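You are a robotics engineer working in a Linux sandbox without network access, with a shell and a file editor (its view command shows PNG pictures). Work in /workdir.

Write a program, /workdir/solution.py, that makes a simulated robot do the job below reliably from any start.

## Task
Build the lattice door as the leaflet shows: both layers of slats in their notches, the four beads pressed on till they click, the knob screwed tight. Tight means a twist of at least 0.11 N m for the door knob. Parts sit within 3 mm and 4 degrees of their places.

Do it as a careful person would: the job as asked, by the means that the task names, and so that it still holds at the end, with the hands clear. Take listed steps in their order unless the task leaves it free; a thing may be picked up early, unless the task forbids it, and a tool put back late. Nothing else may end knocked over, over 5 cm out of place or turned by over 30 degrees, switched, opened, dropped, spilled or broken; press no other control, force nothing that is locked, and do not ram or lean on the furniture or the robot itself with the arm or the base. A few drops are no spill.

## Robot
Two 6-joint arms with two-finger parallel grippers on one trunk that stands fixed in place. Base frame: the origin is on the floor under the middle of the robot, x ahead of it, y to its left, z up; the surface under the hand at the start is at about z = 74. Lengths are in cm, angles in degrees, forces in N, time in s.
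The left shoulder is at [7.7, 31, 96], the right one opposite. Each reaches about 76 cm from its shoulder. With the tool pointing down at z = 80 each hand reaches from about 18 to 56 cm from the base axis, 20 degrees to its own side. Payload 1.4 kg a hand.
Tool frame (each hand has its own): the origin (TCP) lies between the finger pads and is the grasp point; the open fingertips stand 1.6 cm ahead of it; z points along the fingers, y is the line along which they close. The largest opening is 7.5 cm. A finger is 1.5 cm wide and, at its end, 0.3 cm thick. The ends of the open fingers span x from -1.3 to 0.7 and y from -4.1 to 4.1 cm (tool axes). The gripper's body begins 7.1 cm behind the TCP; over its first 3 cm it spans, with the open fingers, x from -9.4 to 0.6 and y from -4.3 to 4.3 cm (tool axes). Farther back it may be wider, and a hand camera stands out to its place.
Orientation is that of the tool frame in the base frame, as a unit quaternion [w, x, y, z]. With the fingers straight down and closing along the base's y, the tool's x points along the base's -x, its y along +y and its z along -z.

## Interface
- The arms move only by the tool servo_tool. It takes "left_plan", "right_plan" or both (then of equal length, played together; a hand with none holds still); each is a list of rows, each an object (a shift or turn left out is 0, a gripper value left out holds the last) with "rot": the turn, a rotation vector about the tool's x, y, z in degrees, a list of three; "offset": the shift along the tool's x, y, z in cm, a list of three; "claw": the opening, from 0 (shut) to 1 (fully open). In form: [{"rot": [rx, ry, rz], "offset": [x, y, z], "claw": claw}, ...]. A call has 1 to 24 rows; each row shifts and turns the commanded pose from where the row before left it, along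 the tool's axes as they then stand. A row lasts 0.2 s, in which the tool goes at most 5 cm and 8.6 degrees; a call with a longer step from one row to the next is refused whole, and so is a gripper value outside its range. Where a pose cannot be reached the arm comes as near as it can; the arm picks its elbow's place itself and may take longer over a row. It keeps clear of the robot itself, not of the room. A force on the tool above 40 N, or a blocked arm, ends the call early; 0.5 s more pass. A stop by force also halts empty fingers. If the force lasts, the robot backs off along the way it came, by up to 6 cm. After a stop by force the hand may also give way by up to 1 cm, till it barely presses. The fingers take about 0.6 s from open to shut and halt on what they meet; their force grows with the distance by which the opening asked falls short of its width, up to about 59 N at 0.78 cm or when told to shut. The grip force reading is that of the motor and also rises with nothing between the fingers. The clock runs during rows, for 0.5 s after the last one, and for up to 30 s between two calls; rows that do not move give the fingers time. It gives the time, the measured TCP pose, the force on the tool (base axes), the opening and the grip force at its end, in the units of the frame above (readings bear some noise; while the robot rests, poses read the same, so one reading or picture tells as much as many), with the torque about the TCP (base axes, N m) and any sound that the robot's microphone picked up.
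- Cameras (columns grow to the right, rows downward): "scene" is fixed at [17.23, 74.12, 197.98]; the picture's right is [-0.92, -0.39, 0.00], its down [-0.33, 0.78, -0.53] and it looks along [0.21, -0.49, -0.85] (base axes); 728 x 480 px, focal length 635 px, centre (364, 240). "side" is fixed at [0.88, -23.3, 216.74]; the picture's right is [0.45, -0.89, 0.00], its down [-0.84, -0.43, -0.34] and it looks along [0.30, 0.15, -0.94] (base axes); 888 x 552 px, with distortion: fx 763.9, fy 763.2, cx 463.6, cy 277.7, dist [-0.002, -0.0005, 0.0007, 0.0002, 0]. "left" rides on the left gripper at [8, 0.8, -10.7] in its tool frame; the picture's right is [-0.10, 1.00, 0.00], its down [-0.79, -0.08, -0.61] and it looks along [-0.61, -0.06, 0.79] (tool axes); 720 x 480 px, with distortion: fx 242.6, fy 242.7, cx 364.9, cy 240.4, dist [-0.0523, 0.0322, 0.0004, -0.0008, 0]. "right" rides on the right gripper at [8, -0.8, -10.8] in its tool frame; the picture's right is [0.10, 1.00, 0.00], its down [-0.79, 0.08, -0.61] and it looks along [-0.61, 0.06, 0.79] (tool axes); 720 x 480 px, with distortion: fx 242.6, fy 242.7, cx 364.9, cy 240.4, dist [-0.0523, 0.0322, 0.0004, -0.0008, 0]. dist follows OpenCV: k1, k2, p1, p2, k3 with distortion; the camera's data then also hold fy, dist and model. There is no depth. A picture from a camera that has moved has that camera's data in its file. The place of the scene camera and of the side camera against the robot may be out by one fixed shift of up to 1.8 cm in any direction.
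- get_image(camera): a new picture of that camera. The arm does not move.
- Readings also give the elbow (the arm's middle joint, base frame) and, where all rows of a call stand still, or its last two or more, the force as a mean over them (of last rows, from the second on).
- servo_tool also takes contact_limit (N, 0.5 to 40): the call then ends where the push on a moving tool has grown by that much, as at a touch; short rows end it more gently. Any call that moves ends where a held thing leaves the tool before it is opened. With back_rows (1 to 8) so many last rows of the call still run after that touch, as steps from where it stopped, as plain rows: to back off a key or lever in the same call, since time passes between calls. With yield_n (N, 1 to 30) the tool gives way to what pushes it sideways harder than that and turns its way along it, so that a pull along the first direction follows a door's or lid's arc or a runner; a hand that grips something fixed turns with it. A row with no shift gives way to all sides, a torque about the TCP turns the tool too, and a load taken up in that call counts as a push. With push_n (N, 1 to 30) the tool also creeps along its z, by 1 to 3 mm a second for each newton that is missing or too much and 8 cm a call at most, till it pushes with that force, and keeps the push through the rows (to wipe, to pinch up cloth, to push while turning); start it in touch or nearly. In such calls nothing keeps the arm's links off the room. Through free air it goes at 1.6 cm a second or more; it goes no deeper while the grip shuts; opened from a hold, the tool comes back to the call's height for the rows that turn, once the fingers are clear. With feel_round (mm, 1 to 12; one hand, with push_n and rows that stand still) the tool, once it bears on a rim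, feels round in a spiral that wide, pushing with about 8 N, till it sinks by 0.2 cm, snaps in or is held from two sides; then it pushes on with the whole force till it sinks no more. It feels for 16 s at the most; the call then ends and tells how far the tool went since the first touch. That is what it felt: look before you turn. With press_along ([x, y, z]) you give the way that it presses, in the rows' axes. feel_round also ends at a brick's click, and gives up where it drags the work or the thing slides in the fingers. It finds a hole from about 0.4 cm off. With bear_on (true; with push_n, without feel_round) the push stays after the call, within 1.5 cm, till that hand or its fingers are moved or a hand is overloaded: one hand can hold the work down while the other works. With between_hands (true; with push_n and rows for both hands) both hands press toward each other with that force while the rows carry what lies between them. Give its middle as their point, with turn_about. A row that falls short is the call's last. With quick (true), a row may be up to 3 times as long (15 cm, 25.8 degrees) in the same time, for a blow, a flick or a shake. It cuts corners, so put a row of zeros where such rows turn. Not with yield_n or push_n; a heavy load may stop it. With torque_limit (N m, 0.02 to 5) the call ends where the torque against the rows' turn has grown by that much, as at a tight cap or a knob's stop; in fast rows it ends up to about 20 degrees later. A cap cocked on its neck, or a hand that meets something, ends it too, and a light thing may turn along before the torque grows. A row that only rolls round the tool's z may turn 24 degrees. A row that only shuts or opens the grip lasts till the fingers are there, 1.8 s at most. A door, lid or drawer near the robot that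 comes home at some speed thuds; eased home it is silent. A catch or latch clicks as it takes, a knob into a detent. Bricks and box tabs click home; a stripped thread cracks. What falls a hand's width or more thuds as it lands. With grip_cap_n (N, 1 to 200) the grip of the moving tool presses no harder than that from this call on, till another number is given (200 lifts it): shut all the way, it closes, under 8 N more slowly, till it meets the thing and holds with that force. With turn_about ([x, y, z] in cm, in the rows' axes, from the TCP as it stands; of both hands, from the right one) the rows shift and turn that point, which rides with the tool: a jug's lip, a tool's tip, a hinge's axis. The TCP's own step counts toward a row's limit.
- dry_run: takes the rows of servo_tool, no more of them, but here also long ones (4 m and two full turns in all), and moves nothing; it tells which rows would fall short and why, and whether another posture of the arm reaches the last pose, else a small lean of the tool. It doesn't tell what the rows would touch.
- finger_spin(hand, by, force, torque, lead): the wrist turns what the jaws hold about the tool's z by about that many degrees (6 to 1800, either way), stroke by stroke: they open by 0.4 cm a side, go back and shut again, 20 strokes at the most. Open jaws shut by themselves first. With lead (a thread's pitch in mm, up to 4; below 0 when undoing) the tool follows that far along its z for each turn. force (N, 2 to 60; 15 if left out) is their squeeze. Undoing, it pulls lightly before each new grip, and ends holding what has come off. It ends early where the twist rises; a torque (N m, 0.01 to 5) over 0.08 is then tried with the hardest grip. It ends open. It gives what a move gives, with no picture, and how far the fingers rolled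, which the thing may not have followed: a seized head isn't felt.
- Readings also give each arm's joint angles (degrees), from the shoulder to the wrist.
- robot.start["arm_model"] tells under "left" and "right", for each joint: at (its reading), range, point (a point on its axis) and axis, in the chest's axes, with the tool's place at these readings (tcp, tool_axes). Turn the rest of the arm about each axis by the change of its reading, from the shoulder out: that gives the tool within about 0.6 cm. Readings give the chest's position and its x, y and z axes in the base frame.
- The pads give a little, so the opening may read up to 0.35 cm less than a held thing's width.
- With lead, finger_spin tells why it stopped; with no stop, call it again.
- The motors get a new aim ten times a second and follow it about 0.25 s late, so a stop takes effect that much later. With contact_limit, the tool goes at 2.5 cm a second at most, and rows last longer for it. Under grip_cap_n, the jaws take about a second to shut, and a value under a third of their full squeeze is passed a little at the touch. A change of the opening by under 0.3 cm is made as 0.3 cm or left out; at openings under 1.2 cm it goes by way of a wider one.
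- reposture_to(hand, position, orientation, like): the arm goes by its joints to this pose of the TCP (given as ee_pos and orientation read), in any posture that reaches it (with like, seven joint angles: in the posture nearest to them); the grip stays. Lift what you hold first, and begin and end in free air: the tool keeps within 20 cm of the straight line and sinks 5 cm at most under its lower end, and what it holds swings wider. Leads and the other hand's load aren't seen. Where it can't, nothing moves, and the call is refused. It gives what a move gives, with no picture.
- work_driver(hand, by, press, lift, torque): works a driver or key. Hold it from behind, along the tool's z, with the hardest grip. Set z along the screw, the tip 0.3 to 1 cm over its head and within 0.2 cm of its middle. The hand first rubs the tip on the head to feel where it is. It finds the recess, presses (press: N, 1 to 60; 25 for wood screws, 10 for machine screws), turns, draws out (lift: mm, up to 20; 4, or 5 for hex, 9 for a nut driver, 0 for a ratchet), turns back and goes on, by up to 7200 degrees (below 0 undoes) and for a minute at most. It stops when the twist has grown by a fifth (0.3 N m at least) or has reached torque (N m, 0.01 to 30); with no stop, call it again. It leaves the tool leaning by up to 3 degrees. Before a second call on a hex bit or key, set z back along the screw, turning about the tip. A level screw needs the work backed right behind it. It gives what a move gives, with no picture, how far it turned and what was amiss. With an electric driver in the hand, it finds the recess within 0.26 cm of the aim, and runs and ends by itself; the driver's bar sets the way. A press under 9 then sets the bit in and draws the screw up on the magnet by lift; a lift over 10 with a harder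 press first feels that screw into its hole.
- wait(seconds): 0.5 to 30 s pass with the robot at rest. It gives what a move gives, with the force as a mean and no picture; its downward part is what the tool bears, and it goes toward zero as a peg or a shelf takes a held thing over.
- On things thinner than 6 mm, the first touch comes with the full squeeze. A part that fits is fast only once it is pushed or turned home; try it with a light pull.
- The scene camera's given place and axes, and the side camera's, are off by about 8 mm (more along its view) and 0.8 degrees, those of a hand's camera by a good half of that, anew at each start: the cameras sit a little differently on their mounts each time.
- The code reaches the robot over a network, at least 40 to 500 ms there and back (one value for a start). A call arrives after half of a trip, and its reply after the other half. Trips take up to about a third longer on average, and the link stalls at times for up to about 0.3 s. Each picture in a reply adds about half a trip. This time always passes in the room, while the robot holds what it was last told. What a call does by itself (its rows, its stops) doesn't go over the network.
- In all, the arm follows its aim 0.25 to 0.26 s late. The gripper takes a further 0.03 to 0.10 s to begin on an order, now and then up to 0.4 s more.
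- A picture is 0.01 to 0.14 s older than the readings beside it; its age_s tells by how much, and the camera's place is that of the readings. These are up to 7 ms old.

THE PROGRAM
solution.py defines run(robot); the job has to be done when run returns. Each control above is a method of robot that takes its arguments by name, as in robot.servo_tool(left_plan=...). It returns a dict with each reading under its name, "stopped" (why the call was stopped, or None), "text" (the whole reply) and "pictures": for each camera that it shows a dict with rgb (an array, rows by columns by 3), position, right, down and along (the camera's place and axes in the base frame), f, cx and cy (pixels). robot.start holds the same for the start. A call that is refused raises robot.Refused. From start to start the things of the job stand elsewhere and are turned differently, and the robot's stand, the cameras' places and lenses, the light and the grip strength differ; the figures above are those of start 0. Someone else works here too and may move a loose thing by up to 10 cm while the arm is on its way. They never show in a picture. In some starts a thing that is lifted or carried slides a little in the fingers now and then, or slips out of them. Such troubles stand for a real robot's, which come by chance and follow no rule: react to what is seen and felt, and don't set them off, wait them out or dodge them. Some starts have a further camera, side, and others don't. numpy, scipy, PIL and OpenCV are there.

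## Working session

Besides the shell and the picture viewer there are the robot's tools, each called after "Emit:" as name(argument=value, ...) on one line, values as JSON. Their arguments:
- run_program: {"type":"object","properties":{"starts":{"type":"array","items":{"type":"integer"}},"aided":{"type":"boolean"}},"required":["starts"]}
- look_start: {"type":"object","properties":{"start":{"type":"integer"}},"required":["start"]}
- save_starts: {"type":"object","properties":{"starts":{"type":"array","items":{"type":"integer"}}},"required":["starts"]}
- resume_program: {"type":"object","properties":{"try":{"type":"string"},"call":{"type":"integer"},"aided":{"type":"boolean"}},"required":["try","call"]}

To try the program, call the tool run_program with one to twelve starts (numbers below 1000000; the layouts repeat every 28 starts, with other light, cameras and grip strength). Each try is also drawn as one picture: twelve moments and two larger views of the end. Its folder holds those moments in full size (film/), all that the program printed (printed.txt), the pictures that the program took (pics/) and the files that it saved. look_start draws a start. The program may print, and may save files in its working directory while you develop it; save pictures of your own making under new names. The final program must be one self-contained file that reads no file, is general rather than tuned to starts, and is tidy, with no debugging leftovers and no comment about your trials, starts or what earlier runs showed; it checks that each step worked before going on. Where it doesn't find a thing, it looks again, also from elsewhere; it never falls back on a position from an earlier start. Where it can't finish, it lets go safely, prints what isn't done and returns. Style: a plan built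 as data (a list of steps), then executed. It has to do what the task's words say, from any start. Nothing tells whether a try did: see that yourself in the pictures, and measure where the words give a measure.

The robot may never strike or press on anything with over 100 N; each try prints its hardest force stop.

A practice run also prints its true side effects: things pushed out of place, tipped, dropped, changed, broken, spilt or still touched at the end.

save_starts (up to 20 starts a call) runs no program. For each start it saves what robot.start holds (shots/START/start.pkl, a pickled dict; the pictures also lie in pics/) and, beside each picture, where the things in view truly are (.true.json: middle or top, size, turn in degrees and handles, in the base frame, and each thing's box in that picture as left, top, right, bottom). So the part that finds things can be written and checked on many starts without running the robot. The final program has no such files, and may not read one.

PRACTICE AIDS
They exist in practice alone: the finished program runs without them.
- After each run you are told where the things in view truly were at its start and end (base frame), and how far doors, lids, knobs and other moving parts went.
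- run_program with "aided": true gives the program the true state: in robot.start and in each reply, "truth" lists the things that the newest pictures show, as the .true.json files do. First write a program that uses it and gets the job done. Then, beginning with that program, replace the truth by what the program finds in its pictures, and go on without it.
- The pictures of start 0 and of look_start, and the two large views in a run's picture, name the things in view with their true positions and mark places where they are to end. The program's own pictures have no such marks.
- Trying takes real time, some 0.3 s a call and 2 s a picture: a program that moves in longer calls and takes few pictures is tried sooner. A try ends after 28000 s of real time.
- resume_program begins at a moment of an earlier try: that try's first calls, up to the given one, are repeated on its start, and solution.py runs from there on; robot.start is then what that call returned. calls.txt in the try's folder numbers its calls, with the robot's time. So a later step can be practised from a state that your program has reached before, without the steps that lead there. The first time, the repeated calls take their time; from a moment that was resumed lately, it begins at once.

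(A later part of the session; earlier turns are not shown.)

```bash
cd /workdir; cat src/p2_view.py src/p3_door.py
```

```text
# ---------------------------------------------------------------- pictures

Fit = namedtuple("Fit", "pose score points matched")


def finger_edges(opening):
    z = np.arange(1.2, -3.3, -0.2)
    thick, back = (np.interp(-z, -FINGER[:, 0], FINGER[:, i]) for i in (1, 2))
    lines = [line * [1, side, 1] for side in (1, -1)
             for line in (vec(FINGER_FRONT, opening / 2 + thick, z), vec(back, opening / 2, z),
                          vec(np.linspace(-0.4, 0.25, 5), opening / 2, TIP))]
    return np.vstack(lines), unit(np.vstack([np.gradient(line, axis=0) for line in lines]))


def corners(size, bottom=0.0):
    """The corners of a box that stands on its origin."""
    length, width, height = size
    return vec(*grid([-length / 2, length / 2], [-width / 2, width / 2], [bottom, height]))


class View:
    """A picture of a hand camera, with the arm's joints at that moment."""

    def __init__(self, arm):
        picture = arm.robot.get_image(camera=arm.name)["pictures"][arm.name]
        self.arm, self.q, self.opening = arm, arm.q, arm.width
        self.rgb = picture["rgb"]
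        self.focal = np.array([picture["f"], picture.get("fy", picture["f"])])
        self.centre = np.array([picture["cx"], picture["cy"]])
        self.dist = picture.get("dist", np.zeros(5))
        keep(self)

    @property
    def tool(self):
        return self.arm.tool_at(self.q)

    @property
    def camera(self):
        return self.tool @ self.arm.mount()

    def project(self, points):
        """Pixels of points given in the camera's axes."""
        x, y = (points[..., i] / np.maximum(points[..., 2], 0.5) for i in (0, 1))
        k1, k2, p1, p2, k3 = self.dist
        r = x * x + y * y
        gain = 1 + r * (k1 + r * (k2 + r * k3))
        ideal = np.stack([x * gain + 2 * p1 * x * y + p2 * (r + 2 * x * x),
                          y * gain + 2 * p2 * x * y + p1 * (r + 2 * y * y)], -1)
        return ideal * self.focal + self.centre

    def mask(self, solids, margin=4):
        """The pixels that these convex solids cover, each given by points in the base frame."""
        covered = np.zeros(self.rgb.shape[:2], np.uint8)
        to_camera, share = inv(self.camera), np.linspace(0, 1, 25)[:, None, None, None]
        for solid in solids:
            points = apply(to_camera, solid)
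            points = (share * points[:, None] + (1 - share) * points[None]).reshape(-1, 3)
            points = points[points[:, 2] > 0.4 * norm(points, axis=1)]
            if len(points):
                cv2.fillConvexPoly(covered, cv2.convexHull(self.project(points).round().astype(np.int32)), 1)
        return cv2.dilate(covered, np.ones((2 * margin + 1,) * 2)) > 0

    def gripper_mask(self, margin=4):
        outline = np.vstack([(TIP, 0.35, -0.6), FINGER])
        finger = np.array([(x, self.opening / 2 + y, z) for z, thick, back in outline
                           for x in (back, FINGER_FRONT) for y in (0, thick)])
        halves = [part * [1, side, 1] for side in (1, -1) for part in (finger[:20], finger[16:])]
        body = vec(*grid([-9.4, 1.2], [-4.6, 4.6], [-6.6, -14]))
        knuckles = vec(*grid([-6, 0.9], np.array([-1, 1]) * (self.opening / 2 + 2.7), [-5.2, -7.5]))
        return self.mask([apply(self.tool, solid) for solid in halves + [body, knuckles]], margin)

    def in_sight(self, points, hidden):
        """Pixels of points in the camera's axes, and which of them the picture shows."""
        pixels = self.project(points)
        height, width = hidden.shape
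        seen = (points[..., 2] > 1) & (pixels > 3).all(-1) & (pixels < (width - 4, height - 4)).all(-1)
        column, row = pixels[seen].astype(int).T
        seen[seen] = ~hidden[row, column]
        return pixels, seen

    def sample(self, image, pixels):
        pixels = pixels.astype(np.float32)
        return cv2.remap(image, pixels[..., 0], pixels[..., 1], cv2.INTER_LINEAR, borderMode=cv2.BORDER_REPLICATE)

    def nearest_edges(self, tone, pixels, along, radius):
        """For each pixel, the offset and the contrast of the likeliest edge across its line."""
        across = along[:, ::-1] * [-1, 1]
        offsets = np.arange(-radius - 1, radius + 1.01, 0.5)
        line = pixels[:, None] + across[:, None] * offsets[:, None]
        profile = sum(self.sample(tone, line + step * along[:, None]) for step in (-1, 0, 1)) / 3
        slope, offsets = profile[:, :-2] - profile[:, 2:], offsets[2:-2]
        slope = norm(slope, axis=2) if tone.ndim == 3 else np.maximum(slope, 0)
        before, middle, after = slope[:, :-2], slope[:, 1:-1], slope[:, 2:]
        merit = middle * (middle >= before) * (middle >= after) * np.exp(-0.5 * (offsets / radius) ** 2)
        best = np.arange(len(pixels)), merit.argmax(1)
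        bend = np.minimum(before[best] - 2 * middle[best] + after[best], -1e-6)
        offset = offsets[best[1]] + np.clip(0.25 * (before[best] - after[best]) / bend, -0.5, 0.5)
        return across, offset, middle[best] * (merit[best] > 4)

    def fit(self, edges, guess, spread, radii, hidden, by_colour=False):
        """The pose near the guess at which a model's edges lie on the picture's.

        edges(eye) gives points and directions in the model's axes; spread is the trust in
        the guess along and about these axes, radii the search widths in pixels. With by_colour
        only edges count that have wood on their left and the table on their right.
        """
        tone = 80 * np.clip(self.colours[..., 0], 0.05, 0.55) if by_colour else self.tone
        start, change = inv(self.camera) @ guess, np.zeros(6)
        prior = 1 / np.array(spread, float) ** 2
        for radius in radii:
            model = start @ nudge(change)
            points, directions = edges(inv(model)[:3, 3])
            pixels, seen = self.in_sight(apply(model, points), hidden)
            points, directions, pixels = points[seen], directions[seen], pixels[seen]
            if len(points) < 12:
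                return Fit(guess, 0.0, points, np.zeros(len(points), bool))
            along = unit(self.project(apply(model, points + 0.01 * directions)) - pixels)
            across, offset, contrast = self.nearest_edges(tone, pixels, along, radius)
            trust = np.minimum(contrast / 12, 1) ** 2 * min(1, 60 / len(points)) / 0.3 ** 2
            for _ in range(5):
                trials = start @ nudge(change + np.vstack([np.zeros(6), 0.001 * np.eye(6)]))
                misses = ((self.project(apply(trials, points)) - pixels) * across).sum(-1) - offset
                miss, slopes = misses[0], (misses[1:] - misses[0]) / 0.001
                weighted = slopes * trust / (1 + (miss / (radius / 5 + 0.1)) ** 2)
                change -= np.linalg.solve(weighted @ slopes.T + np.diag(prior), weighted @ miss + prior * change)
        matched = (contrast > 0) & (abs(miss) < 0.8)
        return Fit(guess @ nudge(change), matched.mean(), points, matched)

    @cached_property
    def tone(self):
        return cv2.GaussianBlur((255 * (np.arange(256, dtype=np.float32) / 255) ** 1.3)[self.rgb], (0, 0), 0.6)

    @cached_property
    def colours(self):
        """Redness and brightness of each pixel against the table's, both as logarithms."""
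        logs = np.log(cv2.GaussianBlur(self.rgb.astype(np.float32), (0, 0), 0.8) + 4)
        colours = np.dstack([logs[..., 0] - logs[..., 1], logs[..., 0]])
        plane = vec(*grid(np.arange(22, 76, 0.7), np.arange(-55, 55, 0.7), TABLE))
        pixels, seen = self.in_sight(apply(inv(self.camera), plane), self.gripper_mask(12))
        column, row = pixels[seen].astype(int).T
        found = colours[row, column]
        greenest = found[:, 0] < np.percentile(found[:, 0], 15) + 0.12
        return colours - np.median(found[greenest], axis=0)


# ---------------------------------------------------------------- the door and its parts
# The door's axes: the origin on the table under the window's middle, x toward the hinges.

Kind = namedtuple("Kind", "name size")
LONG_SLAT, MEDIUM_SLAT, SHORT_SLAT = SLATS = [
    Kind(name + " slat", (length, 1.8, 0.9)) for name, length in (("long", 28.6), ("medium", 20.6), ("short", 12.6))]
LONG_BEAD, SHORT_BEAD = BEADS = [Kind("long bead", (22.4, 2.4, 1.0)), Kind("short bead", (17.5, 2.4, 1.0))]
KNOB = Kind("knob", (3.3, 2.45, 2.45))

FRAME_SIZE, WINDOW, FRAME_TOP, PIN_TOP = 28.0, 18.0, 2.6, 3.5
NOTCH_PLAY, SLAT_PITCH, BEAD_OFFSET, PIN_OFFSET = 0.07, 4.0, 10.0, 7.1
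STUD = np.array([-12.8, 0, PIN_TOP])
FRAME_BOX = corners((FRAME_SIZE, FRAME_SIZE, FRAME_TOP))

# A place: the kind of part, its pose in the door (x along it, y away from the door's
# middle, the origin on its underside), and how far from its middle the fingers may hold it.
Place = namedtuple("Place", "name kind pose leeway")


def slat_layer(name, yaw, floor):
    return [Place(f"{name} {SLATS[abs(row)].name}", SLATS[abs(row)],
                  flat(0, 0, floor, yaw + 180 * (row < 0)) @ pose((0, SLAT_PITCH * abs(row), 0)),
                  SLATS[abs(row)].size[0] / 2 - 5.5) for row in (0, 1, -1, 2, -2)]


def bead_pair(kind, yaw):
    return [Place(kind.name, kind, flat(0, 0, FRAME_TOP, yaw + turn) @ pose((0, BEAD_OFFSET, 0)), 5.0) for turn in (0, 180)]


LOWER_SLATS, UPPER_SLATS = slat_layer("lower", 45, 0.8), slat_layer("upper", 135, 1.7)
LONG_BEADS, SHORT_BEADS = bead_pair(LONG_BEAD, 0), bead_pair(SHORT_BEAD, 90)


def rim(length, width, step=0.3):
    """Points round a rectangle, with the rim's direction and its outward normal at each."""
    points, directions = [], []
    ends = vec(np.array([1, 1, -1, -1, 1]) * length / 2, np.array([-1, 1, 1, -1, -1]) * width / 2, 0)
    for a, b in zip(ends, ends[1:]):
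        count = int(np.clip(norm(b - a) / step, 10, 60))
        points.append(a + (b - a) * ((np.arange(count) + 0.7) / (count + 0.4))[:, None])
        directions.append(np.tile(unit(b - a), (count, 1)))
    directions = np.vstack(directions)
    return np.vstack(points), directions, np.cross(directions, (0, 0, 1))


def bar_edges(size):
    """The outline of a slat or bead as seen from a point."""
    length, width, height = size
    points, directions, normals = rim(length, width, 0.2)
    lift = np.array([0, 0, height])

    def edges(eye):
        facing = ((eye - points) * normals).sum(1) > 0
        return points + lift * ~facing[:, None], directions
    return edges


class Door:
    """The frame with the parts that are in it so far."""

    def __init__(self):
        self.pose = None
        self.filled = []
        self.rebuild()

    def rebuild(self):
        def notch(place, top):
            return place.pose, place.kind.size[0] + 2 * NOTCH_PLAY, place.kind.size[1] + 2 * NOTCH_PLAY, top

        frame = ([(np.eye(4), FRAME_SIZE, FRAME_SIZE, FRAME_TOP)]
                 + [notch(place, place.pose[2, 3]) for place in UPPER_SLATS + LOWER_SLATS]
                 + [(np.eye(4), WINDOW, WINDOW, 0)])
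        self.blocks = frame + [notch(place, place.pose[2, 3] + place.kind.size[2]) for place in self.filled]
        steps = []
        for index, (block, length, width, _) in enumerate(frame):
            line, along, out = rim(length, width, 0.25)
            line, along, out = apply(block, line) * [1, 1, 0], along @ block[:3, :3].T, out @ block[:3, :3].T
            levels = np.array([[self.height(line + side * out + step * along) for step in (-0.13, 0, 0.13)] for side in (-0.01, 0.01)])
            high, low = levels[:, 1].max(0), levels[:, 1].min(0)
            chosen = (np.ptp(levels, axis=1) == 0).all(0) & (high > low + 0.1) & (high < FRAME_TOP + 0.01)
            along *= np.sign(levels[0, 1] - levels[1, 1])[:, None]
            steps.append([a[chosen] for a in (line, along, high, low == 0, np.full(len(line), index > 0))])
        # The steps in the door's relief; each direction has the higher side on its left.
        self.feet, self.directions, self.tops, self.on_table, self.inner = map(np.concatenate, zip(*steps))

    def height(self, points):
        heights = np.zeros(points.shape[:-1])
        for block, length, width, top in self.blocks:
            local = abs((points[..., :2] - block[:2, 3]) @ block[:2, :2])
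            heights[(local[..., 0] < length / 2) & (local[..., 1] < width / 2)] = top
        return heights

    def open_to(self, eye, points):
        """Which of these points the door does not hide from the eye."""
        rays = eye - points
        share = np.linspace(0.02, 1, 16)[:, None] * (PIN_TOP + 0.2 - points[:, 2]) / rays[:, 2]
        way = points + share[..., None] * rays
        return (self.height(way) <= way[..., 2]).all(0)

    def edges(self, eye, outline_only=False):
        facing = ((eye - self.feet) * np.cross(self.directions, (0, 0, 1))).sum(1) > 0
        at_foot = self.on_table & facing
        at_top = self.on_table & ~facing if outline_only else self.inner | ~facing
        points = np.vstack([self.feet[at_foot], (self.feet + vec(0, 0, self.tops))[at_top]])
        directions = np.vstack([self.directions[at_foot], self.directions[at_top]])
        seen = self.open_to(eye, points)
        return points[seen], directions[seen]

    def fit(self, view, guess, covered=()):
        """The door's pose in a picture, sought ever wider round the guess till it fits."""
        hidden = view.gripper_mask() | view.mask(covered)
        outline, fits = partial(self.edges, outline_only=True), []
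        for doubt in range(3):
            start = guess
            if doubt > 1:
                start = view.fit(outline, start, [1.5] * 3 + [3] * 3, (36, 24, 16, 10), hidden, by_colour=True).pose
            if doubt > 0:
                start = view.fit(outline, start, [0.5] * 3 + [1] * 3, (14, 9, 6), hidden).pose
            fits.append(view.fit(self.edges, start, [0.3] * 3 + [0.5] * 3, (6, 4, 3, 2), hidden))
            if fits[-1].score > 0.76:
                break
        return max(fits, key=lambda fit: fit.score)

    def search(self, view):
        """The best fit of the door anywhere in a picture, whichever way round it lies."""
        cell = 0.5
        xs, ys = np.arange(10, 90, cell), np.arange(-50, 50, cell)
        plane = vec(xs[:, None], ys[None], TABLE + FRAME_TOP / 2)
        pixels, seen = view.in_sight(apply(inv(view.camera), plane), view.gripper_mask(10))
        wood = view.sample(np.clip(view.colours[..., 0] / 0.2 - 1, -1, 1), pixels) * seen
        offsets = np.arange(-44, 45) * cell
        best = []
        for yaw in range(0, 90, 6):
            distance = abs(apply(flat(0, 0, 0, -yaw), vec(offsets[:, None], offsets[None], 0))).max(-1)
            pattern = np.select([distance < WINDOW / 2 - 0.5, distance < FRAME_SIZE / 2 + 0.5, distance < FRAME_SIZE / 2 + 2.5], [-1.5, 1, -1])
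            match = cv2.filter2D(wood, -1, pattern, borderType=cv2.BORDER_CONSTANT)
            row, column = np.unravel_index(match.argmax(), match.shape)
            best.append((match.max(), xs[row], ys[column], yaw))
        _, x, y, yaw = max(best)
        return self.fit(view, flat(x, y, TABLE, yaw))

    def stud_sign(self, view, guess):
        """How much less red than the wood round it the spot is where the steel stud should be."""
        angles = np.radians(np.arange(0, 360, 30))
        spots = np.vstack([STUD - vec(0, 0, np.linspace(0.1, 0.7, 4)), vec(STUD[0] + np.cos(angles), np.sin(angles) * 1.6, FRAME_TOP)])
        pixels, seen = view.in_sight(apply(inv(view.camera) @ guess, spots), view.gripper_mask())
        redness = view.sample(view.colours[..., 0], pixels[None])[0]
        return (np.median(redness[4:]) - redness[:4].mean()) * seen.all()


def is_door(fit):
    return fit.score > 0.5 and len(fit.points) > 150


def locate_fingers(view, arm):
    """Where the middle between the open fingers lies in the camera's axes, or None."""
    fit = view.fit(lambda eye: finger_edges(view.opening), view.tool, [0.5] * 6, (16, 10, 6, 3, 2), np.zeros(view.rgb.shape[:2], bool))
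    return (inv(view.camera) @ fit.pose)[:3, 3] if fit.score > 0.75 else None


def calibrate(arms, sightings, fingers, door_pose):
    """Fits the arms' errors to the door as their cameras saw it. Returns its pose and the misfits in cm.

    sightings holds (arm, joints, the door in the camera's axes), fingers (arm, the TCP in these axes).
    """
    count = len(ERROR_SPREAD)

    def misfits(x):
        door = inv(flat(x[-3], x[-2], TABLE, x[-1]))
        views, rest = [], []
        for index, arm in enumerate(arms):
            errors = x[index * count:(index + 1) * count]
            own = [(q, seen) for other, q, seen in sightings if other is arm]
            if own:
                q, seen = map(np.array, zip(*own))
                views.append(twist(door @ arm.tool_at(q, errors) @ arm.mount(errors) @ seen))
            tips = [tip for other, tip in fingers if other is arm]
            if tips:
                rest.append(apply(arm.mount(errors), np.median(tips, axis=0)) / 0.04)
            rest.append(errors / ERROR_SPREAD)
        return np.vstack(views), np.concatenate(rest)

    def residuals(x):
        views, rest = misfits(x)
        return np.concatenate([(views / ([0.12] * 3 + [0.25] * 3)).ravel(), rest])

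    start = np.concatenate([arm.errors for arm in arms] + [door_pose[:2, 3], [yaw_of(door_pose)]])
    x = least_squares(residuals, start, loss="soft_l1", f_scale=2, max_nfev=30).x
    for index, arm in enumerate(arms):
        arm.errors = x[index * count:(index + 1) * count]
    return flat(x[-3], x[-2], TABLE, x[-1]), norm(misfits(x)[0][:, :3], axis=1)
```

```bash
cd /workdir; cat src/p4_table.py; cat tools/off.py tools/t3.py tools/t4.py tools/t5.py; cat solution.py
```

```text
# ---------------------------------------------------------------- the table and what lies on it

CELL = 0.25
MAP_X, MAP_Y = np.arange(8, 100, CELL), np.arange(-84, 84, CELL)
MAP_POINTS = vec(MAP_X[:, None], MAP_Y[None], TABLE + 0.45)


def mosaic(views, covered):
    """Redness and brightness of the table's plane from above, and where it was seen."""
    total, weight = np.zeros(MAP_POINTS.shape[:2] + (2,)), np.zeros(MAP_POINTS.shape[:2])
    for view in views:
        eye = view.camera[:3, 3]
        pixels, seen = view.in_sight(apply(inv(view.camera), MAP_POINTS), view.gripper_mask(6) | view.mask(covered, 2))
        sharpness = seen * ((eye[2] - TABLE) / norm(MAP_POINTS - eye, axis=-1) ** 3) ** 2
        total += sharpness[..., None] * view.sample(view.colours, pixels)
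        weight += sharpness
    seen = weight > 2e-10
    return total / np.maximum(weight, 1e-12)[..., None] * seen[..., None], seen


def cells(points):
    """The map's rows and columns under these points."""
    return (np.clip(((points[..., 0] - MAP_X[0]) / CELL).round().astype(int), 0, len(MAP_X) - 1),
            np.clip(((points[..., 1] - MAP_Y[0]) / CELL).round().astype(int), 0, len(MAP_Y) - 1))


def footprint(points, margin=0.0):
    """The cells under a convex solid, widened by the margin."""
    covered = np.zeros(MAP_POINTS.shape[:2], np.uint8)
    cv2.fillConvexPoly(covered, cv2.convexHull(np.stack(cells(points)[::-1], -1).astype(np.int32)), 1)
    return distance_to(covered > 0) <= margin


def distance_to(region):
    return cv2.distanceTransform((~region).astype(np.uint8), cv2.DIST_L2, 5) * CELL


def blobs(region):
    count, labels = cv2.connectedComponents(region.astype(np.uint8), connectivity=4)
    areas = np.bincount(labels.ravel()) * CELL ** 2
    return [labels == i for i in range(1, count) if areas[i] > 2]


def best_bar(evidence, kinds, centre, reach):
    """The bar that covers most of the evidence (1 for, -1 against) near the centre: gain, kind, pose."""
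    offsets = np.arange(-reach, reach, CELL)
    patch = vec(offsets[:, None], offsets[None], 0)
    best = (-np.inf,)
    for yaw in np.arange(0, 180, 1.5):
        turned = flat(*centre, TABLE, yaw)
        picture = evidence[cells(apply(turned, patch))]
        for kind in kinds:
            box = tuple(int(round(side / CELL)) for side in kind.size[1::-1])
            gains = cv2.boxFilter(picture, -1, box, normalize=False, borderType=cv2.BORDER_CONSTANT) * CELL ** 2
            row, column = np.unravel_index(gains.argmax(), gains.shape)
            if gains[row, column] > best[0]:
                half_cell = [CELL / 2 * (side % 2 == 0) for side in box[::-1]]
                best = gains[row, column], kind, turned @ pose((offsets[row] - half_cell[0], offsets[column] - half_cell[1], 0))
    return best


class Part:
    """A loose part: x along it, the origin on its underside."""

    def __init__(self, kind, where):
        self.kind, self.pose = kind, where

    @property
    def solid(self):
        return apply(self.pose, corners(self.kind.size))


def find_parts(colours, seen, top):
    """The slats, beads and knob-sized things that a mosaic shows on the table's top."""
    redness, parts = colours[..., 0], []
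    for blob in blobs((redness > 0.27) & top):
        points = MAP_POINTS[blob]
        centre, reach = points[:, :2].mean(0), norm(np.ptp(points, axis=0)) / 2 + 3
        if reach < 6.5:
            parts.append(Part(KNOB, flat(*centre, TABLE, 0)))
            continue
        rest = distance_to(blob) < 0.6
        while rest.sum() * CELL ** 2 > 14 and reach < 30:
            evidence = np.where(rest, np.clip(redness / 0.27 - 1, -1, 1), -1.0 * seen).astype(np.float32)
            gain, kind, where = best_bar(evidence, SLATS + BEADS, centre, reach)
            body = footprint(Part(kind, where).solid)
            gain, kind, where = best_bar(evidence, BEADS if np.median(redness[body & seen]) > 0.8 else SLATS, centre, reach)
            part = Part(kind, where)
            beside = footprint(part.solid, 1.5) & ~footprint(part.solid, 0.7) & seen
            if gain < 0.55 * kind.size[0] * kind.size[1] or np.mean(abs(redness[beside]) < 0.2) < 0.3:
                break
            trace("found", kind.name, where[:2, 3], yaw_of(where), "gain", gain / kind.size[0] / kind.size[1], "red", float(np.median(redness[body & seen])), "free", np.mean(abs(redness[beside]) < 0.2))
            parts.append(part)
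            rest &= ~footprint(part.solid, 0.5)
    return parts


def table_top(colours, seen):
    """The cells that show bare table, and the whole top."""
    bare = seen & (abs(colours[..., 0]) < 0.13)
    bare = cv2.morphologyEx(bare.astype(np.uint8), cv2.MORPH_OPEN, np.ones((5, 5))) > 0
    largest = max(blobs(bare), key=np.sum)
    return bare, footprint(MAP_POINTS[largest])


import glob,pickle,json,sys,time
for f in sorted(glob.glob('/workdir/src/p*.py')): exec(compile(open(f).read(),f,'exec'))
np.set_printoptions(precision=2,suppress=True,linewidth=220)
def trace(*a):print(*[('%.2f'%x if isinstance(x,float) else x) for x in a])
def keep(v):pass
class FakeArm(Arm):
    def __init__(s,name):
        s.name=name;s.side=1 if name=='left' else -1;s.errors=np.zeros(14);s.held=None
class U(pickle.Unpickler):
    def find_class(s,m,n):
        if m in('<run_path>','__main__'):return globals()[n]
        return super().find_class(m,n)
def load(run,only=None,own=False):
    arms={h:FakeArm(h) for h in('left','right')}
    files=sorted([f for f in glob.glob(run+'/pics/*.png') if not f.split('/')[-1].startswith('000')],key=lambda f:int(f.split('/')[-1].split('_')[0]))
    out=[];f=open(run+'/views.pkl','rb')
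    for p in files:
        try:d=U(f).load()
        except EOFError:break
        if only and d['number'] not in only: continue
        v=View.__new__(View);v.__dict__.update(d);v.rgb=cv2.imread(p)[...,::-1].copy();v.file=p
        if own: v.arm=FakeArm(d['name']);v.arm.errors=d['errors']
        else: v.arm=arms[d['name']]
        out.append(v)
    return list(arms.values()),out
def things(n): return json.load(open(f'/workdir/shots/{n%28}/pics/000_scene.true.json'))['things']
def true_door(n):
    t=things(n)[0];return flat(*t['centre'][:2],74,t['yaw'])@pose((-.35,0,0))
def show(v,sc=2): return cv2.resize(v.rgb[...,::-1],None,fx=sc,fy=sc,interpolation=cv2.INTER_CUBIC)
def dots(im,v,P,col=(255,255,0),sc=2):
    Pc=apply(inv(v.camera),np.reshape(P,(-1,3)))
    for u in v.project(Pc[(Pc[:,2]>.4*norm(Pc,axis=1))]): cv2.circle(im,tuple(((u+.5)*sc*16-8).astype(int)),12,col,-1,cv2.LINE_AA,4)
    return im
def drawfit(im,v,f,sc=2):
    P=apply(f.pose,f.points);dots(im,v,P[f.matched],(255,255,0),sc);return dots(im,v,P[~f.matched],(255,0,255),sc)
exec(open('tools/off.py').read())
def survey(n):
    arms,V=load(f'runs/010_start{n}');D=Door();t=time.time()
    sight=[];fing=[]
    for a,vs in zip(arms,(V[:12],V[12:])):
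        fing+=[(a,x) for x in (locate_fingers(v,a) for v in vs[:6]) if x is not None]
        f,v=max(((D.search(v),v) for v in vs[4:6]),key=lambda p:p[0].matched.sum())
        g=f.pose
        if D.pose is None:
            opts=[D.fit(v,g@flat(0,0,0,90*k)) for k in range(2)]
            o=[round(x.score,2) for x in opts];g=max(opts,key=lambda f:f.score).pose;D.pose=g
        else: g=g@flat(0,0,0,90*round((yaw_of(D.pose)-yaw_of(g))/90))
        sight.append((a,v.q,inv(v.camera)@D.fit(v,g).pose));D.pose,m=calibrate(arms,sight,fing,D.pose)
        sc=[]
        for w in vs[6:]+vs[2:6]:
            if w is v:continue
            f=D.fit(w,D.pose);sc.append(round(f.score,2))
            if f.score>.6 and len(f.points)>400:
                sight.append((a,w.q,inv(w.camera)@f.pose));D.pose,m=calibrate(arms,sight,fing,D.pose)
        print("  min %.2f"%min(sc),end="")
    st=[sum(D.stud_sign(v,D.pose@flat(0,0,0,90*k)) for v in V[6:12]+V[18:]) for k in range(4)]
    D.pose=D.pose@flat(0,0,0,90*np.argmax(st))
    print(n,o,np.array(st),'err',twist(inv(true_door(n))@D.pose)[[0,1,5]],'mis',np.array([m.mean(),m.max()]),'%.1fs'%(time.time()-t))

    return [a.errors for a in arms],D.pose
pickle.dump({n:survey(n) for n in(0,5,6,12,15,22,25,26,27,7,10,3)},open('v/cal.pkl','wb'))
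exec(open('tools/off.py').read())
ims=[];C=pickle.load(open('v/cal.pkl','rb'));G=[]
def trace(*a):G.append((a[1],a[5],a[7],a[9]))
for n in C:
    arms,V=load(f'runs/010_start{n}')
    for a,e in zip(arms,C[n][0]):a.errors=e
    t=time.time();c,seen=mosaic(V[:6]+V[12:18],[apply(C[n][1],FRAME_BOX)])
    bare,top=table_top(c,seen);P=find_parts(c,seen,top);T=things(n)[1:];bad=[];E=[]
    for p in P:
        k=min(T,key=lambda o:norm(np.array(o['centre'][:2])-p.pose[:2,3]));d=norm(np.array(k['centre'][:2])-p.pose[:2,3])
        if p.kind.name not in k['name'] or d>3:bad.append((p.kind.name,p.pose[:2,3],k['name'],round(d,1)))
        else:E.append(d)
    print(n,len(E),'max %.1f'%max(E),bad,'%.1fs'%(time.time()-t))
    im=np.dstack([bare*255,top*128,np.clip(c[...,0]*300,0,255)])
    ims.append(im[::-2,::-2].astype(np.uint8))
for k in SLATS+BEADS:
    g=np.array([x[1:] for x in G if x[0]==k.name]);print(k.name,g.min(0),g.max(0))
cv2.imwrite('v/a.png',np.vstack([np.hstack(ims[i:i+4]) for i in(0,4,8)]))
exec(open('tools/off.py').read())
import os
if not os.path.exists('v/sight.pkl'):
    C=pickle.load(open('v/cal.pkl','rb'));S={}
    for n in C:
        arms,V=load(f'runs/010_start{n}');D=Door()
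        for a,e,vs in zip(arms,C[n][0],(V[:12],V[12:])):
            a.errors=e;o=[]
            for v in vs[2:]:
                f=D.fit(v,C[n][1])
                if f.score>.7 and len(f.points)>500:o.append((v.q,inv(v.camera)@f.pose))
            S[n,a.name]=(np.array([x[0] for x in o]),np.array([x[1] for x in o]),np.median([x for x in(locate_fingers(v,a) for v in vs[:6]) if x is not None],0))
    pickle.dump(S,open('v/sight.pkl','wb'))
S=pickle.load(open('v/sight.pkl','rb'))
def fw(side,q,dl):
    links = [((0, 0, 0), (0, 0, -side), 0), ((2, 0, 0), (0, 1, 0), 0),((0, 0, UPPER_ARM), (0, 1, 0), -ELBOW_BEND), ((0, 0, FOREARM), (0, 1, 0), ELBOW_BEND),((0, 0, WRIST), (-side, 0, 0), -90), ((0, 0, 0), (0, 0, -side), 0)]
    m = pose(shoulder(side))
    for i, (offset, axis, zero) in enumerate(links):
        m = m @ pose(offset)@nudge(dl[i])@pose((0,0,0), (q[..., i, None] + zero) * np.array(axis))
    return m @ pose(WRIST_TO_TCP)@nudge(dl[6])
def test(name,extra,sig,show=False):
    R=[];X=[]
    for (n,h),(q,M,tip) in S.items():
        a=FakeArm(h);F=true_door(n)
        def f(x):
            e=x[:14];o=dict(dl=np.zeros((7,6)),dq=0,sc=1);o.update(extra(x[17:],q));MM=M.copy();MM[:,:3,3]*=o['sc']
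            r=twist(inv(F@flat(x[14],x[15],0,x[16]))@fw(a.side,q+a.joint_errors(q,e)+o['dq'],o['dl'])@a.mount(e)@MM)
            return r,np.r_[(r/([.08]*3+[.15]*3)).ravel(),apply(a.mount(e),tip*o['sc'])/.04,e/ERROR_SPREAD,x[14:17]/[.04,.04,.3],x[17:]/sig]
        r=least_squares(lambda x:f(x)[1],np.zeros(17+len(sig)),loss='soft_l1',f_scale=2,max_nfev=12);R.append((f(r.x)[0].std(0),r.cost));X.append(r.x)
    X=np.array(X);print(name.ljust(12),np.mean([r[0] for r in R],0)*10,'cost %.0f'%np.mean([r[1] for r in R]),'\n    mean',X.mean(0)[17:],'\n    sd  ',X.std(0)[17:])
    if show:print(X.mean(0)[:14],X.std(0)[:14])
def dl(idx):
    def g(x,q):
        d=np.zeros((7,6))
        for v,(i,j) in zip(x,idx):d[i,j]=v
        return dict(dl=d)
    return g
test('none',lambda x,q:{},np.zeros(0),True)
test('base t',dl([(0,0),(0,1),(0,2)]),np.full(3,.5))
test('base r',dl([(0,3),(0,4)]),np.full(2,.5))
test('links',dl([(2,2),(3,2),(4,2),(6,2)]),np.full(4,.4))
test('tool',dl([(6,k) for k in range(6)]),np.array([.4]*3+[1]*3))
test('gain',lambda x,q:dict(dq=np.radians(q-q.mean(0))*x),np.full(6,1.5))
test('scale',lambda x,q:dict(sc=1+x[0]/100),np.full(1,1.5))
test('skew',dl([(1,3),(2,3),(2,5),(3,3),(3,5),(4,5),(5,4)]),np.full(7,.7))
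"""Builds the lattice door: two layers of slats, four beads and the knob.

The hand cameras do the measuring. The door frame serves as the target that
calibrates both arms, and every part is fitted by its edges on the table, in the
fingers and in its place. Lengths are in cm, angles in degrees, poses 4 x 4.
"""
from collections import namedtuple

import cv2
import numpy as np
from numpy.linalg import inv, norm
from scipy.optimize import least_squares
from scipy.spatial.transform import Rotation

TABLE = 74.0


class Trouble(Exception):
    """A step did not work out."""


# ---------------------------------------------------------------- poses

def pose(shift=(0, 0, 0), turn=(0, 0, 0)):
    """The pose with this shift and rotation vector; both may be stacks."""
    shift, turn = np.broadcast_arrays(np.array(shift, float), np.array(turn, float))
    result = np.zeros(shift.shape[:-1] + (4, 4))
    turns = Rotation.from_rotvec(np.radians(turn.reshape(-1, 3)))
    result[..., :3, :3] = turns.as_matrix().reshape(shift.shape + (3,))
    result[..., :3, 3] = shift
    result[..., 3, 3] = 1
    return result


def vec(x, y, z):
    return np.stack(np.broadcast_arrays(x, y, z), -1).astype(float)


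def flat(x, y, z, yaw):
    return pose(vec(x, y, z), vec(0, 0, yaw))


def nudge(six):
    return pose(six[..., :3], six[..., 3:])


def twist(m):
    """Shift and rotation vector of a pose, the inverse of nudge."""
    turn = Rotation.from_matrix(m[..., :3, :3]).as_rotvec()
    return np.concatenate([m[..., :3, 3], np.degrees(turn)], -1)


def apply(m, points):
    shift = m[:3, 3] if m.ndim == 2 else m[..., None, :3, 3]
    return np.asarray(points, float) @ np.swapaxes(m[..., :3, :3], -1, -2) + shift


def yaw_of(m):
    return np.degrees(np.arctan2(m[..., 1, 0], m[..., 0, 0]))


def wrap(angle, period=360):
    return (angle + period / 2) % period - period / 2


def unit(v):
    return v / norm(v, axis=-1, keepdims=True)


def grid(*axes):
    """Every combination of the axes' values, one flat array an axis."""
    return [a.ravel() for a in np.meshgrid(*axes, indexing="ij")]


DOWN = pose(turn=(0, 180, 0))


def hand_pose(x, y, z, yaw, lean=0, bank=0):
    """Fingers down; at yaw 0, lean points them toward +x and bank toward +y."""
    return flat(x, y, z, yaw) @ pose(turn=vec(bank, 0, 0)) @ pose(turn=vec(0, 180 - np.array(lean), 0))


# ---------------------------------------------------------------- kinematics

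UPPER_ARM, FOREARM, WRIST, ELBOW_BEND = 26.40, 25.23, 7.4, 13.78
WRIST_TO_TCP = np.array([4.42, 0, 16.63])
JOINT_LOW = np.array([-148, -88, 2, -88, 2, -118])
JOINT_HIGH = np.array([173, 118, 175, 88, 178, 118])


def shoulder(side):
    """The first joint's place; side is 1 for the left arm and -1 for the right."""
    return np.array([6.0, 30.0 * side, 96.0])


def forward(side, q):
    links = [((0, 0, 0), (0, 0, -side), 0), ((2, 0, 0), (0, 1, 0), 0),
             ((0, 0, UPPER_ARM), (0, 1, 0), -ELBOW_BEND), ((0, 0, FOREARM), (0, 1, 0), ELBOW_BEND),
             ((0, 0, WRIST), (-side, 0, 0), -90), ((0, 0, 0), (0, 0, -side), 0)]
    m = pose(shoulder(side))
    for i, (offset, axis, zero) in enumerate(links):
        m = m @ pose(offset, (q[..., i, None] + zero) * np.array(axis))
    return m @ pose(WRIST_TO_TCP)


def inverse(side, m):
    """The joint angles for tool poses, and how far the arm could still stretch."""
    along = m[..., :3, 2]
    wrist = m[..., :3, 3] - m[..., :3, :3] @ WRIST_TO_TCP - shoulder(side)
    azimuth = np.arctan2(wrist[..., 1], wrist[..., 0])
    out, across = vec(np.cos(azimuth), np.sin(azimuth), 0), vec(-np.sin(azimuth), np.cos(azimuth), 0)
    swing = np.arcsin(np.clip((along * across).sum(-1), -1, 1))
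    pitch = np.arctan2((along * out).sum(-1), along[..., 2]) % (2 * np.pi)
    r = norm(wrist[..., :2], axis=-1) - 2 - WRIST * np.sin(pitch)
    h = wrist[..., 2] - WRIST * np.cos(pitch)
    span = np.hypot(r, h)
    bend = np.arccos(np.clip((span ** 2 - UPPER_ARM ** 2 - FOREARM ** 2) / (2 * UPPER_ARM * FOREARM), -1, 1))
    lift = np.arctan2(r, h) - np.arctan2(FOREARM * np.sin(bend), UPPER_ARM + FOREARM * np.cos(bend))
    hinge = unit(np.cross(along, across))
    roll = np.arctan2((m[..., :3, 1] * hinge).sum(-1), (m[..., :3, 1] * np.cross(hinge, along)).sum(-1))
    q = np.stack([-side * azimuth, lift, bend, pitch - lift - bend, side * swing, -side * roll], -1)
    return np.degrees(q) + [0, 0, ELBOW_BEND, -ELBOW_BEND, 90, 0], UPPER_ARM + FOREARM - span


import pickle, builtins, time as _time, traceback
np.set_printoptions(precision=2,suppress=True,linewidth=220)
_lf=[None]
def trace(*a):
    if _lf[0] is None:_lf[0]=open('log.txt','w')
    builtins.print(*[('%.2f'%x if isinstance(x,float) else x) for x in a],file=_lf[0],flush=True)
def remark(reply):
    keys=('time_s','left_','right_','chest','truth')
    t=[l for l in reply['text'].split('\n') if l.strip() and not l.startswith(keys) and 'joints allow' not in l]
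    return ' | '.join(t)[:400]
_n=[0];TRUTH=[None]
def keep(view):
    _n[0]+=1;view.number=_n[0]
    d={k:v for k,v in view.__dict__.items() if k not in('arm','rgb')}
    d.update(name=view.arm.name,errors=view.arm.errors.copy(),truth=view.arm.reply.get('truth'),held=view.arm.held and tuple(view.arm.held))
    with open('views.pkl','ab') as f: pickle.dump(d,f)
    trace('view',_n[0],view.arm.name)
# ---------------------------------------------------------------- arms

MAX_OPENING = 7.5
TIP = 1.6
# A finger's outline in tool axes: z, thickness, and x of its back edge.
FINGER = np.array([(1.2, 0.37, -0.92), (0.2, 0.53, -1.81), (-0.2, 0.59, -2.06), (-0.8, 0.70, -2.43),
                   (-1.2, 0.81, -2.68), (-3.2, 1.64, -3.93), (-5.2, 2.5, -5.2)])
FINGER_FRONT = 0.55
MOUNT = {"left": pose((7.98, 0.78, -10.72), (-28.46, -31.35, 91.77)),
         "right": pose((7.98, -0.78, -10.80), (-30.55, -27.72, 81.09))}
# Expected spread of the calibration: six joint zeros, the camera's mount, two wrist sags.
ERROR_SPREAD = np.array([2.0] * 6 + [0.4] * 3 + [0.5] * 3 + [0.4] * 2)
WRIST_SAG = np.array([1.1, 0.7])


class Arm:
    """One arm. Its goals and its tool are true poses; its aim is what the motors are told."""

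    def __init__(self, robot, name):
        self.robot, self.name = robot, name
        self.side = 1 if name == "left" else -1
        self.errors = np.zeros(len(ERROR_SPREAD))
        self.held = None
        self.read(robot.start)
        self.aim = self.reading

    def read(self, reply):
        self.reply = reply
        w, x, y, z = reply[self.name + "_orientation"]
        self.reading = pose(reply[self.name + "_ee_pos"], np.degrees(Rotation.from_quat([x, y, z, w]).as_rotvec()))
        self.q = inverse(self.side, self.reading)[0]
        self.width = reply[self.name + "_width"]

    def joint_errors(self, q, errors):
        result = np.zeros(q.shape) + errors[:6]
        result[..., 3] += (WRIST_SAG[0] + errors[12]) * np.sin(np.radians(q[..., 1:4].sum(-1)))
        result[..., 4] += (WRIST_SAG[1] + errors[13]) * np.cos(np.radians(q[..., 4]))
        return result

    def tool_at(self, q, errors=None):
        return forward(self.side, q + self.joint_errors(q, self.errors if errors is None else errors))

    def mount(self, errors=None):
        return nudge((self.errors if errors is None else errors)[6:12]) @ MOUNT[self.name]

    @property
    def tool(self):
        return self.tool_at(self.q)

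    @property
    def goal(self):
        return self.tool_at(inverse(self.side, self.aim)[0])

    def aim_for(self, goal):
        q = inverse(self.side, goal)[0]
        return forward(self.side, q - self.joint_errors(q - self.joint_errors(q, self.errors), self.errors))

    def steps(self, goals, speed):
        """Rows that lead through the goals, each with the aim that it ends at."""
        aim, steps = self.aim, []
        for goal in goals:
            end = self.aim_for(goal)
            change = twist(inv(aim) @ end)
            count = int(max(norm(change[:3]) / speed, norm(change[3:]) / min(8, 2 + 2 * speed))) + 1
            shift = (end[:3, 3] - aim[:3, 3]) / count
            for _ in range(count):
                offset = aim[:3, :3].T @ shift
                aim = aim @ pose(offset, change[3:] / count)
                steps.append(({"offset": offset.tolist(), "rot": (change[3:] / count).tolist()}, aim))
        return steps

    def follow(self, goals, speed=3.5, rest=1, opening=None, **options):
        """Moves through the goals at speed cm a row. Returns why it stopped early, or None."""
        steps = self.steps(goals, speed)
        steps += [({"offset": [0, 0, 0]}, steps[-1][1] if steps else self.aim)] * rest
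        claw = {} if opening is None else {"claw": float(np.clip(opening / MAX_OPENING, 0, 1))}
        for first in range(0, len(steps), 24):
            part = steps[first:first + 24]
            reply = self.robot.servo_tool(**{self.name + "_plan": [dict(row, **claw) for row, _ in part]}, **options)
            self.read(reply)
            self.aim = part[-1][1]
            lag = twist(inv(self.aim) @ self.reading)
            trace(self.name, "t %.0f" % reply["time_s"], "at", self.tool[:3, 3], "lag", self.reading[:3, 3] - self.aim[:3, 3], lag[3:], "w", self.width, remark(reply))
            if reply["stopped"] or "fell short" in reply["text"] or norm(lag[:3]) > 4:
                self.aim = self.reading
                return reply["stopped"] or "the arm fell short"
        return None

    def grip(self, opening):
        self.follow([], opening=opening)


# ---------------------------------------------------------------- pictures

Fit = namedtuple("Fit", "pose score points matched")


def finger_edges(opening):
    z = np.arange(1.2, -3.3, -0.2)
    thick, back = (np.interp(-z, -FINGER[:, 0], FINGER[:, i]) for i in (1, 2))
    lines = [line * [1, side, 1] for side in (1, -1)
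             for line in (vec(FINGER_FRONT, opening / 2 + thick, z), vec(back, opening / 2, z),
                          vec(np.linspace(-0.4, 0.25, 5), opening / 2, TIP))]
    return np.vstack(lines), unit(np.vstack([np.gradient(line, axis=0) for line in lines]))


def corners(size, bottom=0.0):
    """The corners of a box that stands on its origin."""
    length, width, height = size
    return vec(*grid([-length / 2, length / 2], [-width / 2, width / 2], [bottom, height]))


class View:
    """A picture of a hand camera, with the arm's joints at that moment."""

    def __init__(self, arm):
        picture = arm.robot.get_image(camera=arm.name)["pictures"][arm.name]
        self.arm, self.q, self.opening = arm, arm.q, arm.width
        self.rgb = picture["rgb"]
        self.focal = np.array([picture["f"], picture.get("fy", picture["f"])])
        self.centre = np.array([picture["cx"], picture["cy"]])
        self.dist = picture.get("dist", np.zeros(5))
        keep(self)

    @property
    def tool(self):
        return self.arm.tool_at(self.q)

    @property
    def camera(self):
        return self.tool @ self.arm.mount()

    def project(self, points):
        """Pixels of points given in the camera's axes."""
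        x, y = (points[..., i] / np.maximum(points[..., 2], 0.5) for i in (0, 1))
        k1, k2, p1, p2, k3 = self.dist
        r = x * x + y * y
        gain = 1 + r * (k1 + r * (k2 + r * k3))
        ideal = np.stack([x * gain + 2 * p1 * x * y + p2 * (r + 2 * x * x),
                          y * gain + 2 * p2 * x * y + p1 * (r + 2 * y * y)], -1)
        return ideal * self.focal + self.centre

    def mask(self, solids, margin=4):
        """The pixels that these convex solids cover, each given by points in the base frame."""
        covered = np.zeros(self.rgb.shape[:2], np.uint8)
        to_camera, share = inv(self.camera), np.linspace(0, 1, 25)[:, None, None, None]
        for solid in solids:
            points = apply(to_camera, solid)
            points = (share * points[:, None] + (1 - share) * points[None]).reshape(-1, 3)
            points = points[points[:, 2] > 0.4 * norm(points, axis=1)]
            if len(points):
                cv2.fillConvexPoly(covered, cv2.convexHull(self.project(points).round().astype(np.int32)), 1)
        return cv2.dilate(covered, np.ones((2 * margin + 1,) * 2)) > 0

    def gripper_mask(self, margin=4):
        outline = np.vstack([(TIP, 0.35, -0.6), FINGER])
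        finger = np.array([(x, self.opening / 2 + y, z) for z, thick, back in outline
                           for x in (back, FINGER_FRONT) for y in (0, thick)])
        halves = [part * [1, side, 1] for side in (1, -1) for part in (finger[:20], finger[16:])]
        body = vec(*grid([-9.4, 1.2], [-4.6, 4.6], [-6.6, -14]))
        knuckles = vec(*grid([-6, 0.9], np.array([-1, 1]) * (self.opening / 2 + 2.7), [-5.2, -7.5]))
        return self.mask([apply(self.tool, solid) for solid in halves + [body, knuckles]], margin)

    def in_sight(self, points, hidden):
        """Pixels of points in the camera's axes, and which of them the picture shows."""
        pixels = self.project(points)
        height, width = hidden.shape
        seen = (points[..., 2] > 1) & (pixels > 3).all(-1) & (pixels < (width - 4, height - 4)).all(-1)
        column, row = pixels[seen].astype(int).T
        seen[seen] = ~hidden[row, column]
        return pixels, seen

    def sample(self, image, pixels):
        pixels = pixels.astype(np.float32)
        return cv2.remap(image, pixels[..., 0], pixels[..., 1], cv2.INTER_LINEAR, borderMode=cv2.BORDER_REPLICATE)

    def nearest_edges(self, tone, pixels, along, radius):
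        """For each pixel, the offset and the contrast of the likeliest edge across its line."""
        across = along[:, ::-1] * [-1, 1]
        offsets = np.arange(-radius - 1, radius + 1.01, 0.5)
        line = pixels[:, None] + across[:, None] * offsets[:, None]
        profile = sum(self.sample(tone, line + step * along[:, None]) for step in (-1, 0, 1)) / 3
        slope, offsets = norm(profile[:, 2:] - profile[:, :-2], axis=2), offsets[2:-2]
        before, middle, after = slope[:, :-2], slope[:, 1:-1], slope[:, 2:]
        merit = middle * (middle >= before) * (middle >= after) * np.exp(-0.5 * (offsets / radius) ** 2)
        best = np.arange(len(pixels)), merit.argmax(1)
        bend = np.minimum(before[best] - 2 * middle[best] + after[best], -1e-6)
        offset = offsets[best[1]] + np.clip(0.25 * (before[best] - after[best]) / bend, -0.5, 0.5)
        return across, offset, middle[best] * (merit[best] > 4)

    def fit(self, edges, guess, spread, radii, hidden):
        """The pose near the guess at which a model's edges lie on the picture's.

        edges(eye) gives points and directions in the model's axes; spread is the trust in
        the guess along and about these axes, radii the search widths in pixels.
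        """
        tone = cv2.GaussianBlur((255 * (np.arange(256, dtype=np.float32) / 255) ** 1.3)[self.rgb], (0, 0), 0.6)
        start, change = inv(self.camera) @ guess, np.zeros(6)
        prior = 1 / np.array(spread, float) ** 2
        for radius in radii:
            model = start @ nudge(change)
            points, directions = edges(inv(model)[:3, 3])
            pixels, seen = self.in_sight(apply(model, points), hidden)
            points, directions, pixels = points[seen], directions[seen], pixels[seen]
            if len(points) < 12:
                return Fit(guess, 0.0, points, np.zeros(len(points), bool))
            along = unit(self.project(apply(model, points + 0.01 * directions)) - pixels)
            across, offset, contrast = self.nearest_edges(tone, pixels, along, radius)
            trust = np.minimum(contrast / 12, 1) ** 2 * min(1, 60 / len(points)) / 0.3 ** 2
            for _ in range(5):
                trials = start @ nudge(change + np.vstack([np.zeros(6), 0.001 * np.eye(6)]))
                misses = ((self.project(apply(trials, points)) - pixels) * across).sum(-1) - offset
                miss, slopes = misses[0], (misses[1:] - misses[0]) / 0.001
                weighted = slopes * trust / (1 + (miss / (radius / 5 + 0.1)) ** 2)
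                change -= np.linalg.solve(weighted @ slopes.T + np.diag(prior), weighted @ miss + prior * change)
        matched = (contrast > 0) & (abs(miss) < 0.8)
        return Fit(guess @ nudge(change), matched.mean(), points, matched)

    def colours(self):
        """Redness and brightness of each pixel against the table's, both as logarithms."""
        logs = np.log(cv2.GaussianBlur(self.rgb.astype(np.float32), (0, 0), 0.8) + 4)
        colours = np.dstack([logs[..., 0] - logs[..., 1], logs[..., 0]])
        plane = vec(*grid(np.arange(22, 76, 0.7), np.arange(-55, 55, 0.7), TABLE))
        pixels, seen = self.in_sight(apply(inv(self.camera), plane), self.gripper_mask(12))
        column, row = pixels[seen].astype(int).T
        found = colours[row, column]
        greenest = found[:, 0] < np.percentile(found[:, 0], 15) + 0.12
        return colours - np.median(found[greenest], axis=0)


def run(robot):
    arms=[Arm(robot,h) for h in('left','right')]
    f=[t for t in robot.start['truth'] if t['name']=='door frame'][0]['centre']
    for a in arms: a.follow([hand_pose(28,45*a.side,95,20*a.side)])
    for a in arms:
        s=a.side
        for x,y,z,yaw,lean in((28,45,95,20,0),(42,50,102,20,30),(42,24,102,-8,30),(28,22,95,-15,0),(28,4,95,-25,0),(38,4,101,-20,22)):
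            a.follow([hand_pose(x,y*s,z,yaw*s,lean)]);View(a)
        c=np.array(f[:2]);u=unit(c-shoulder(s)[:2]);az=np.degrees(np.arctan2(u[1],u[0]));r=norm(c-shoulder(s)[:2])
        for dr,z,yaw,lean,bank in((-4,86,0,20,0),(-10,86,60,0,0),(-10,86,-60,0,0),(-8,88,0,10,20),(-8,88,0,10,-20),(-10,84,0,0,0)):
            p=shoulder(s)[:2]+u*min(r+dr,52 if lean>15 else 46)
            a.follow([hand_pose(*p,z,az+yaw,lean,bank)]);View(a)
        a.follow([hand_pose(28,45*a.side,95,20*a.side)])
```

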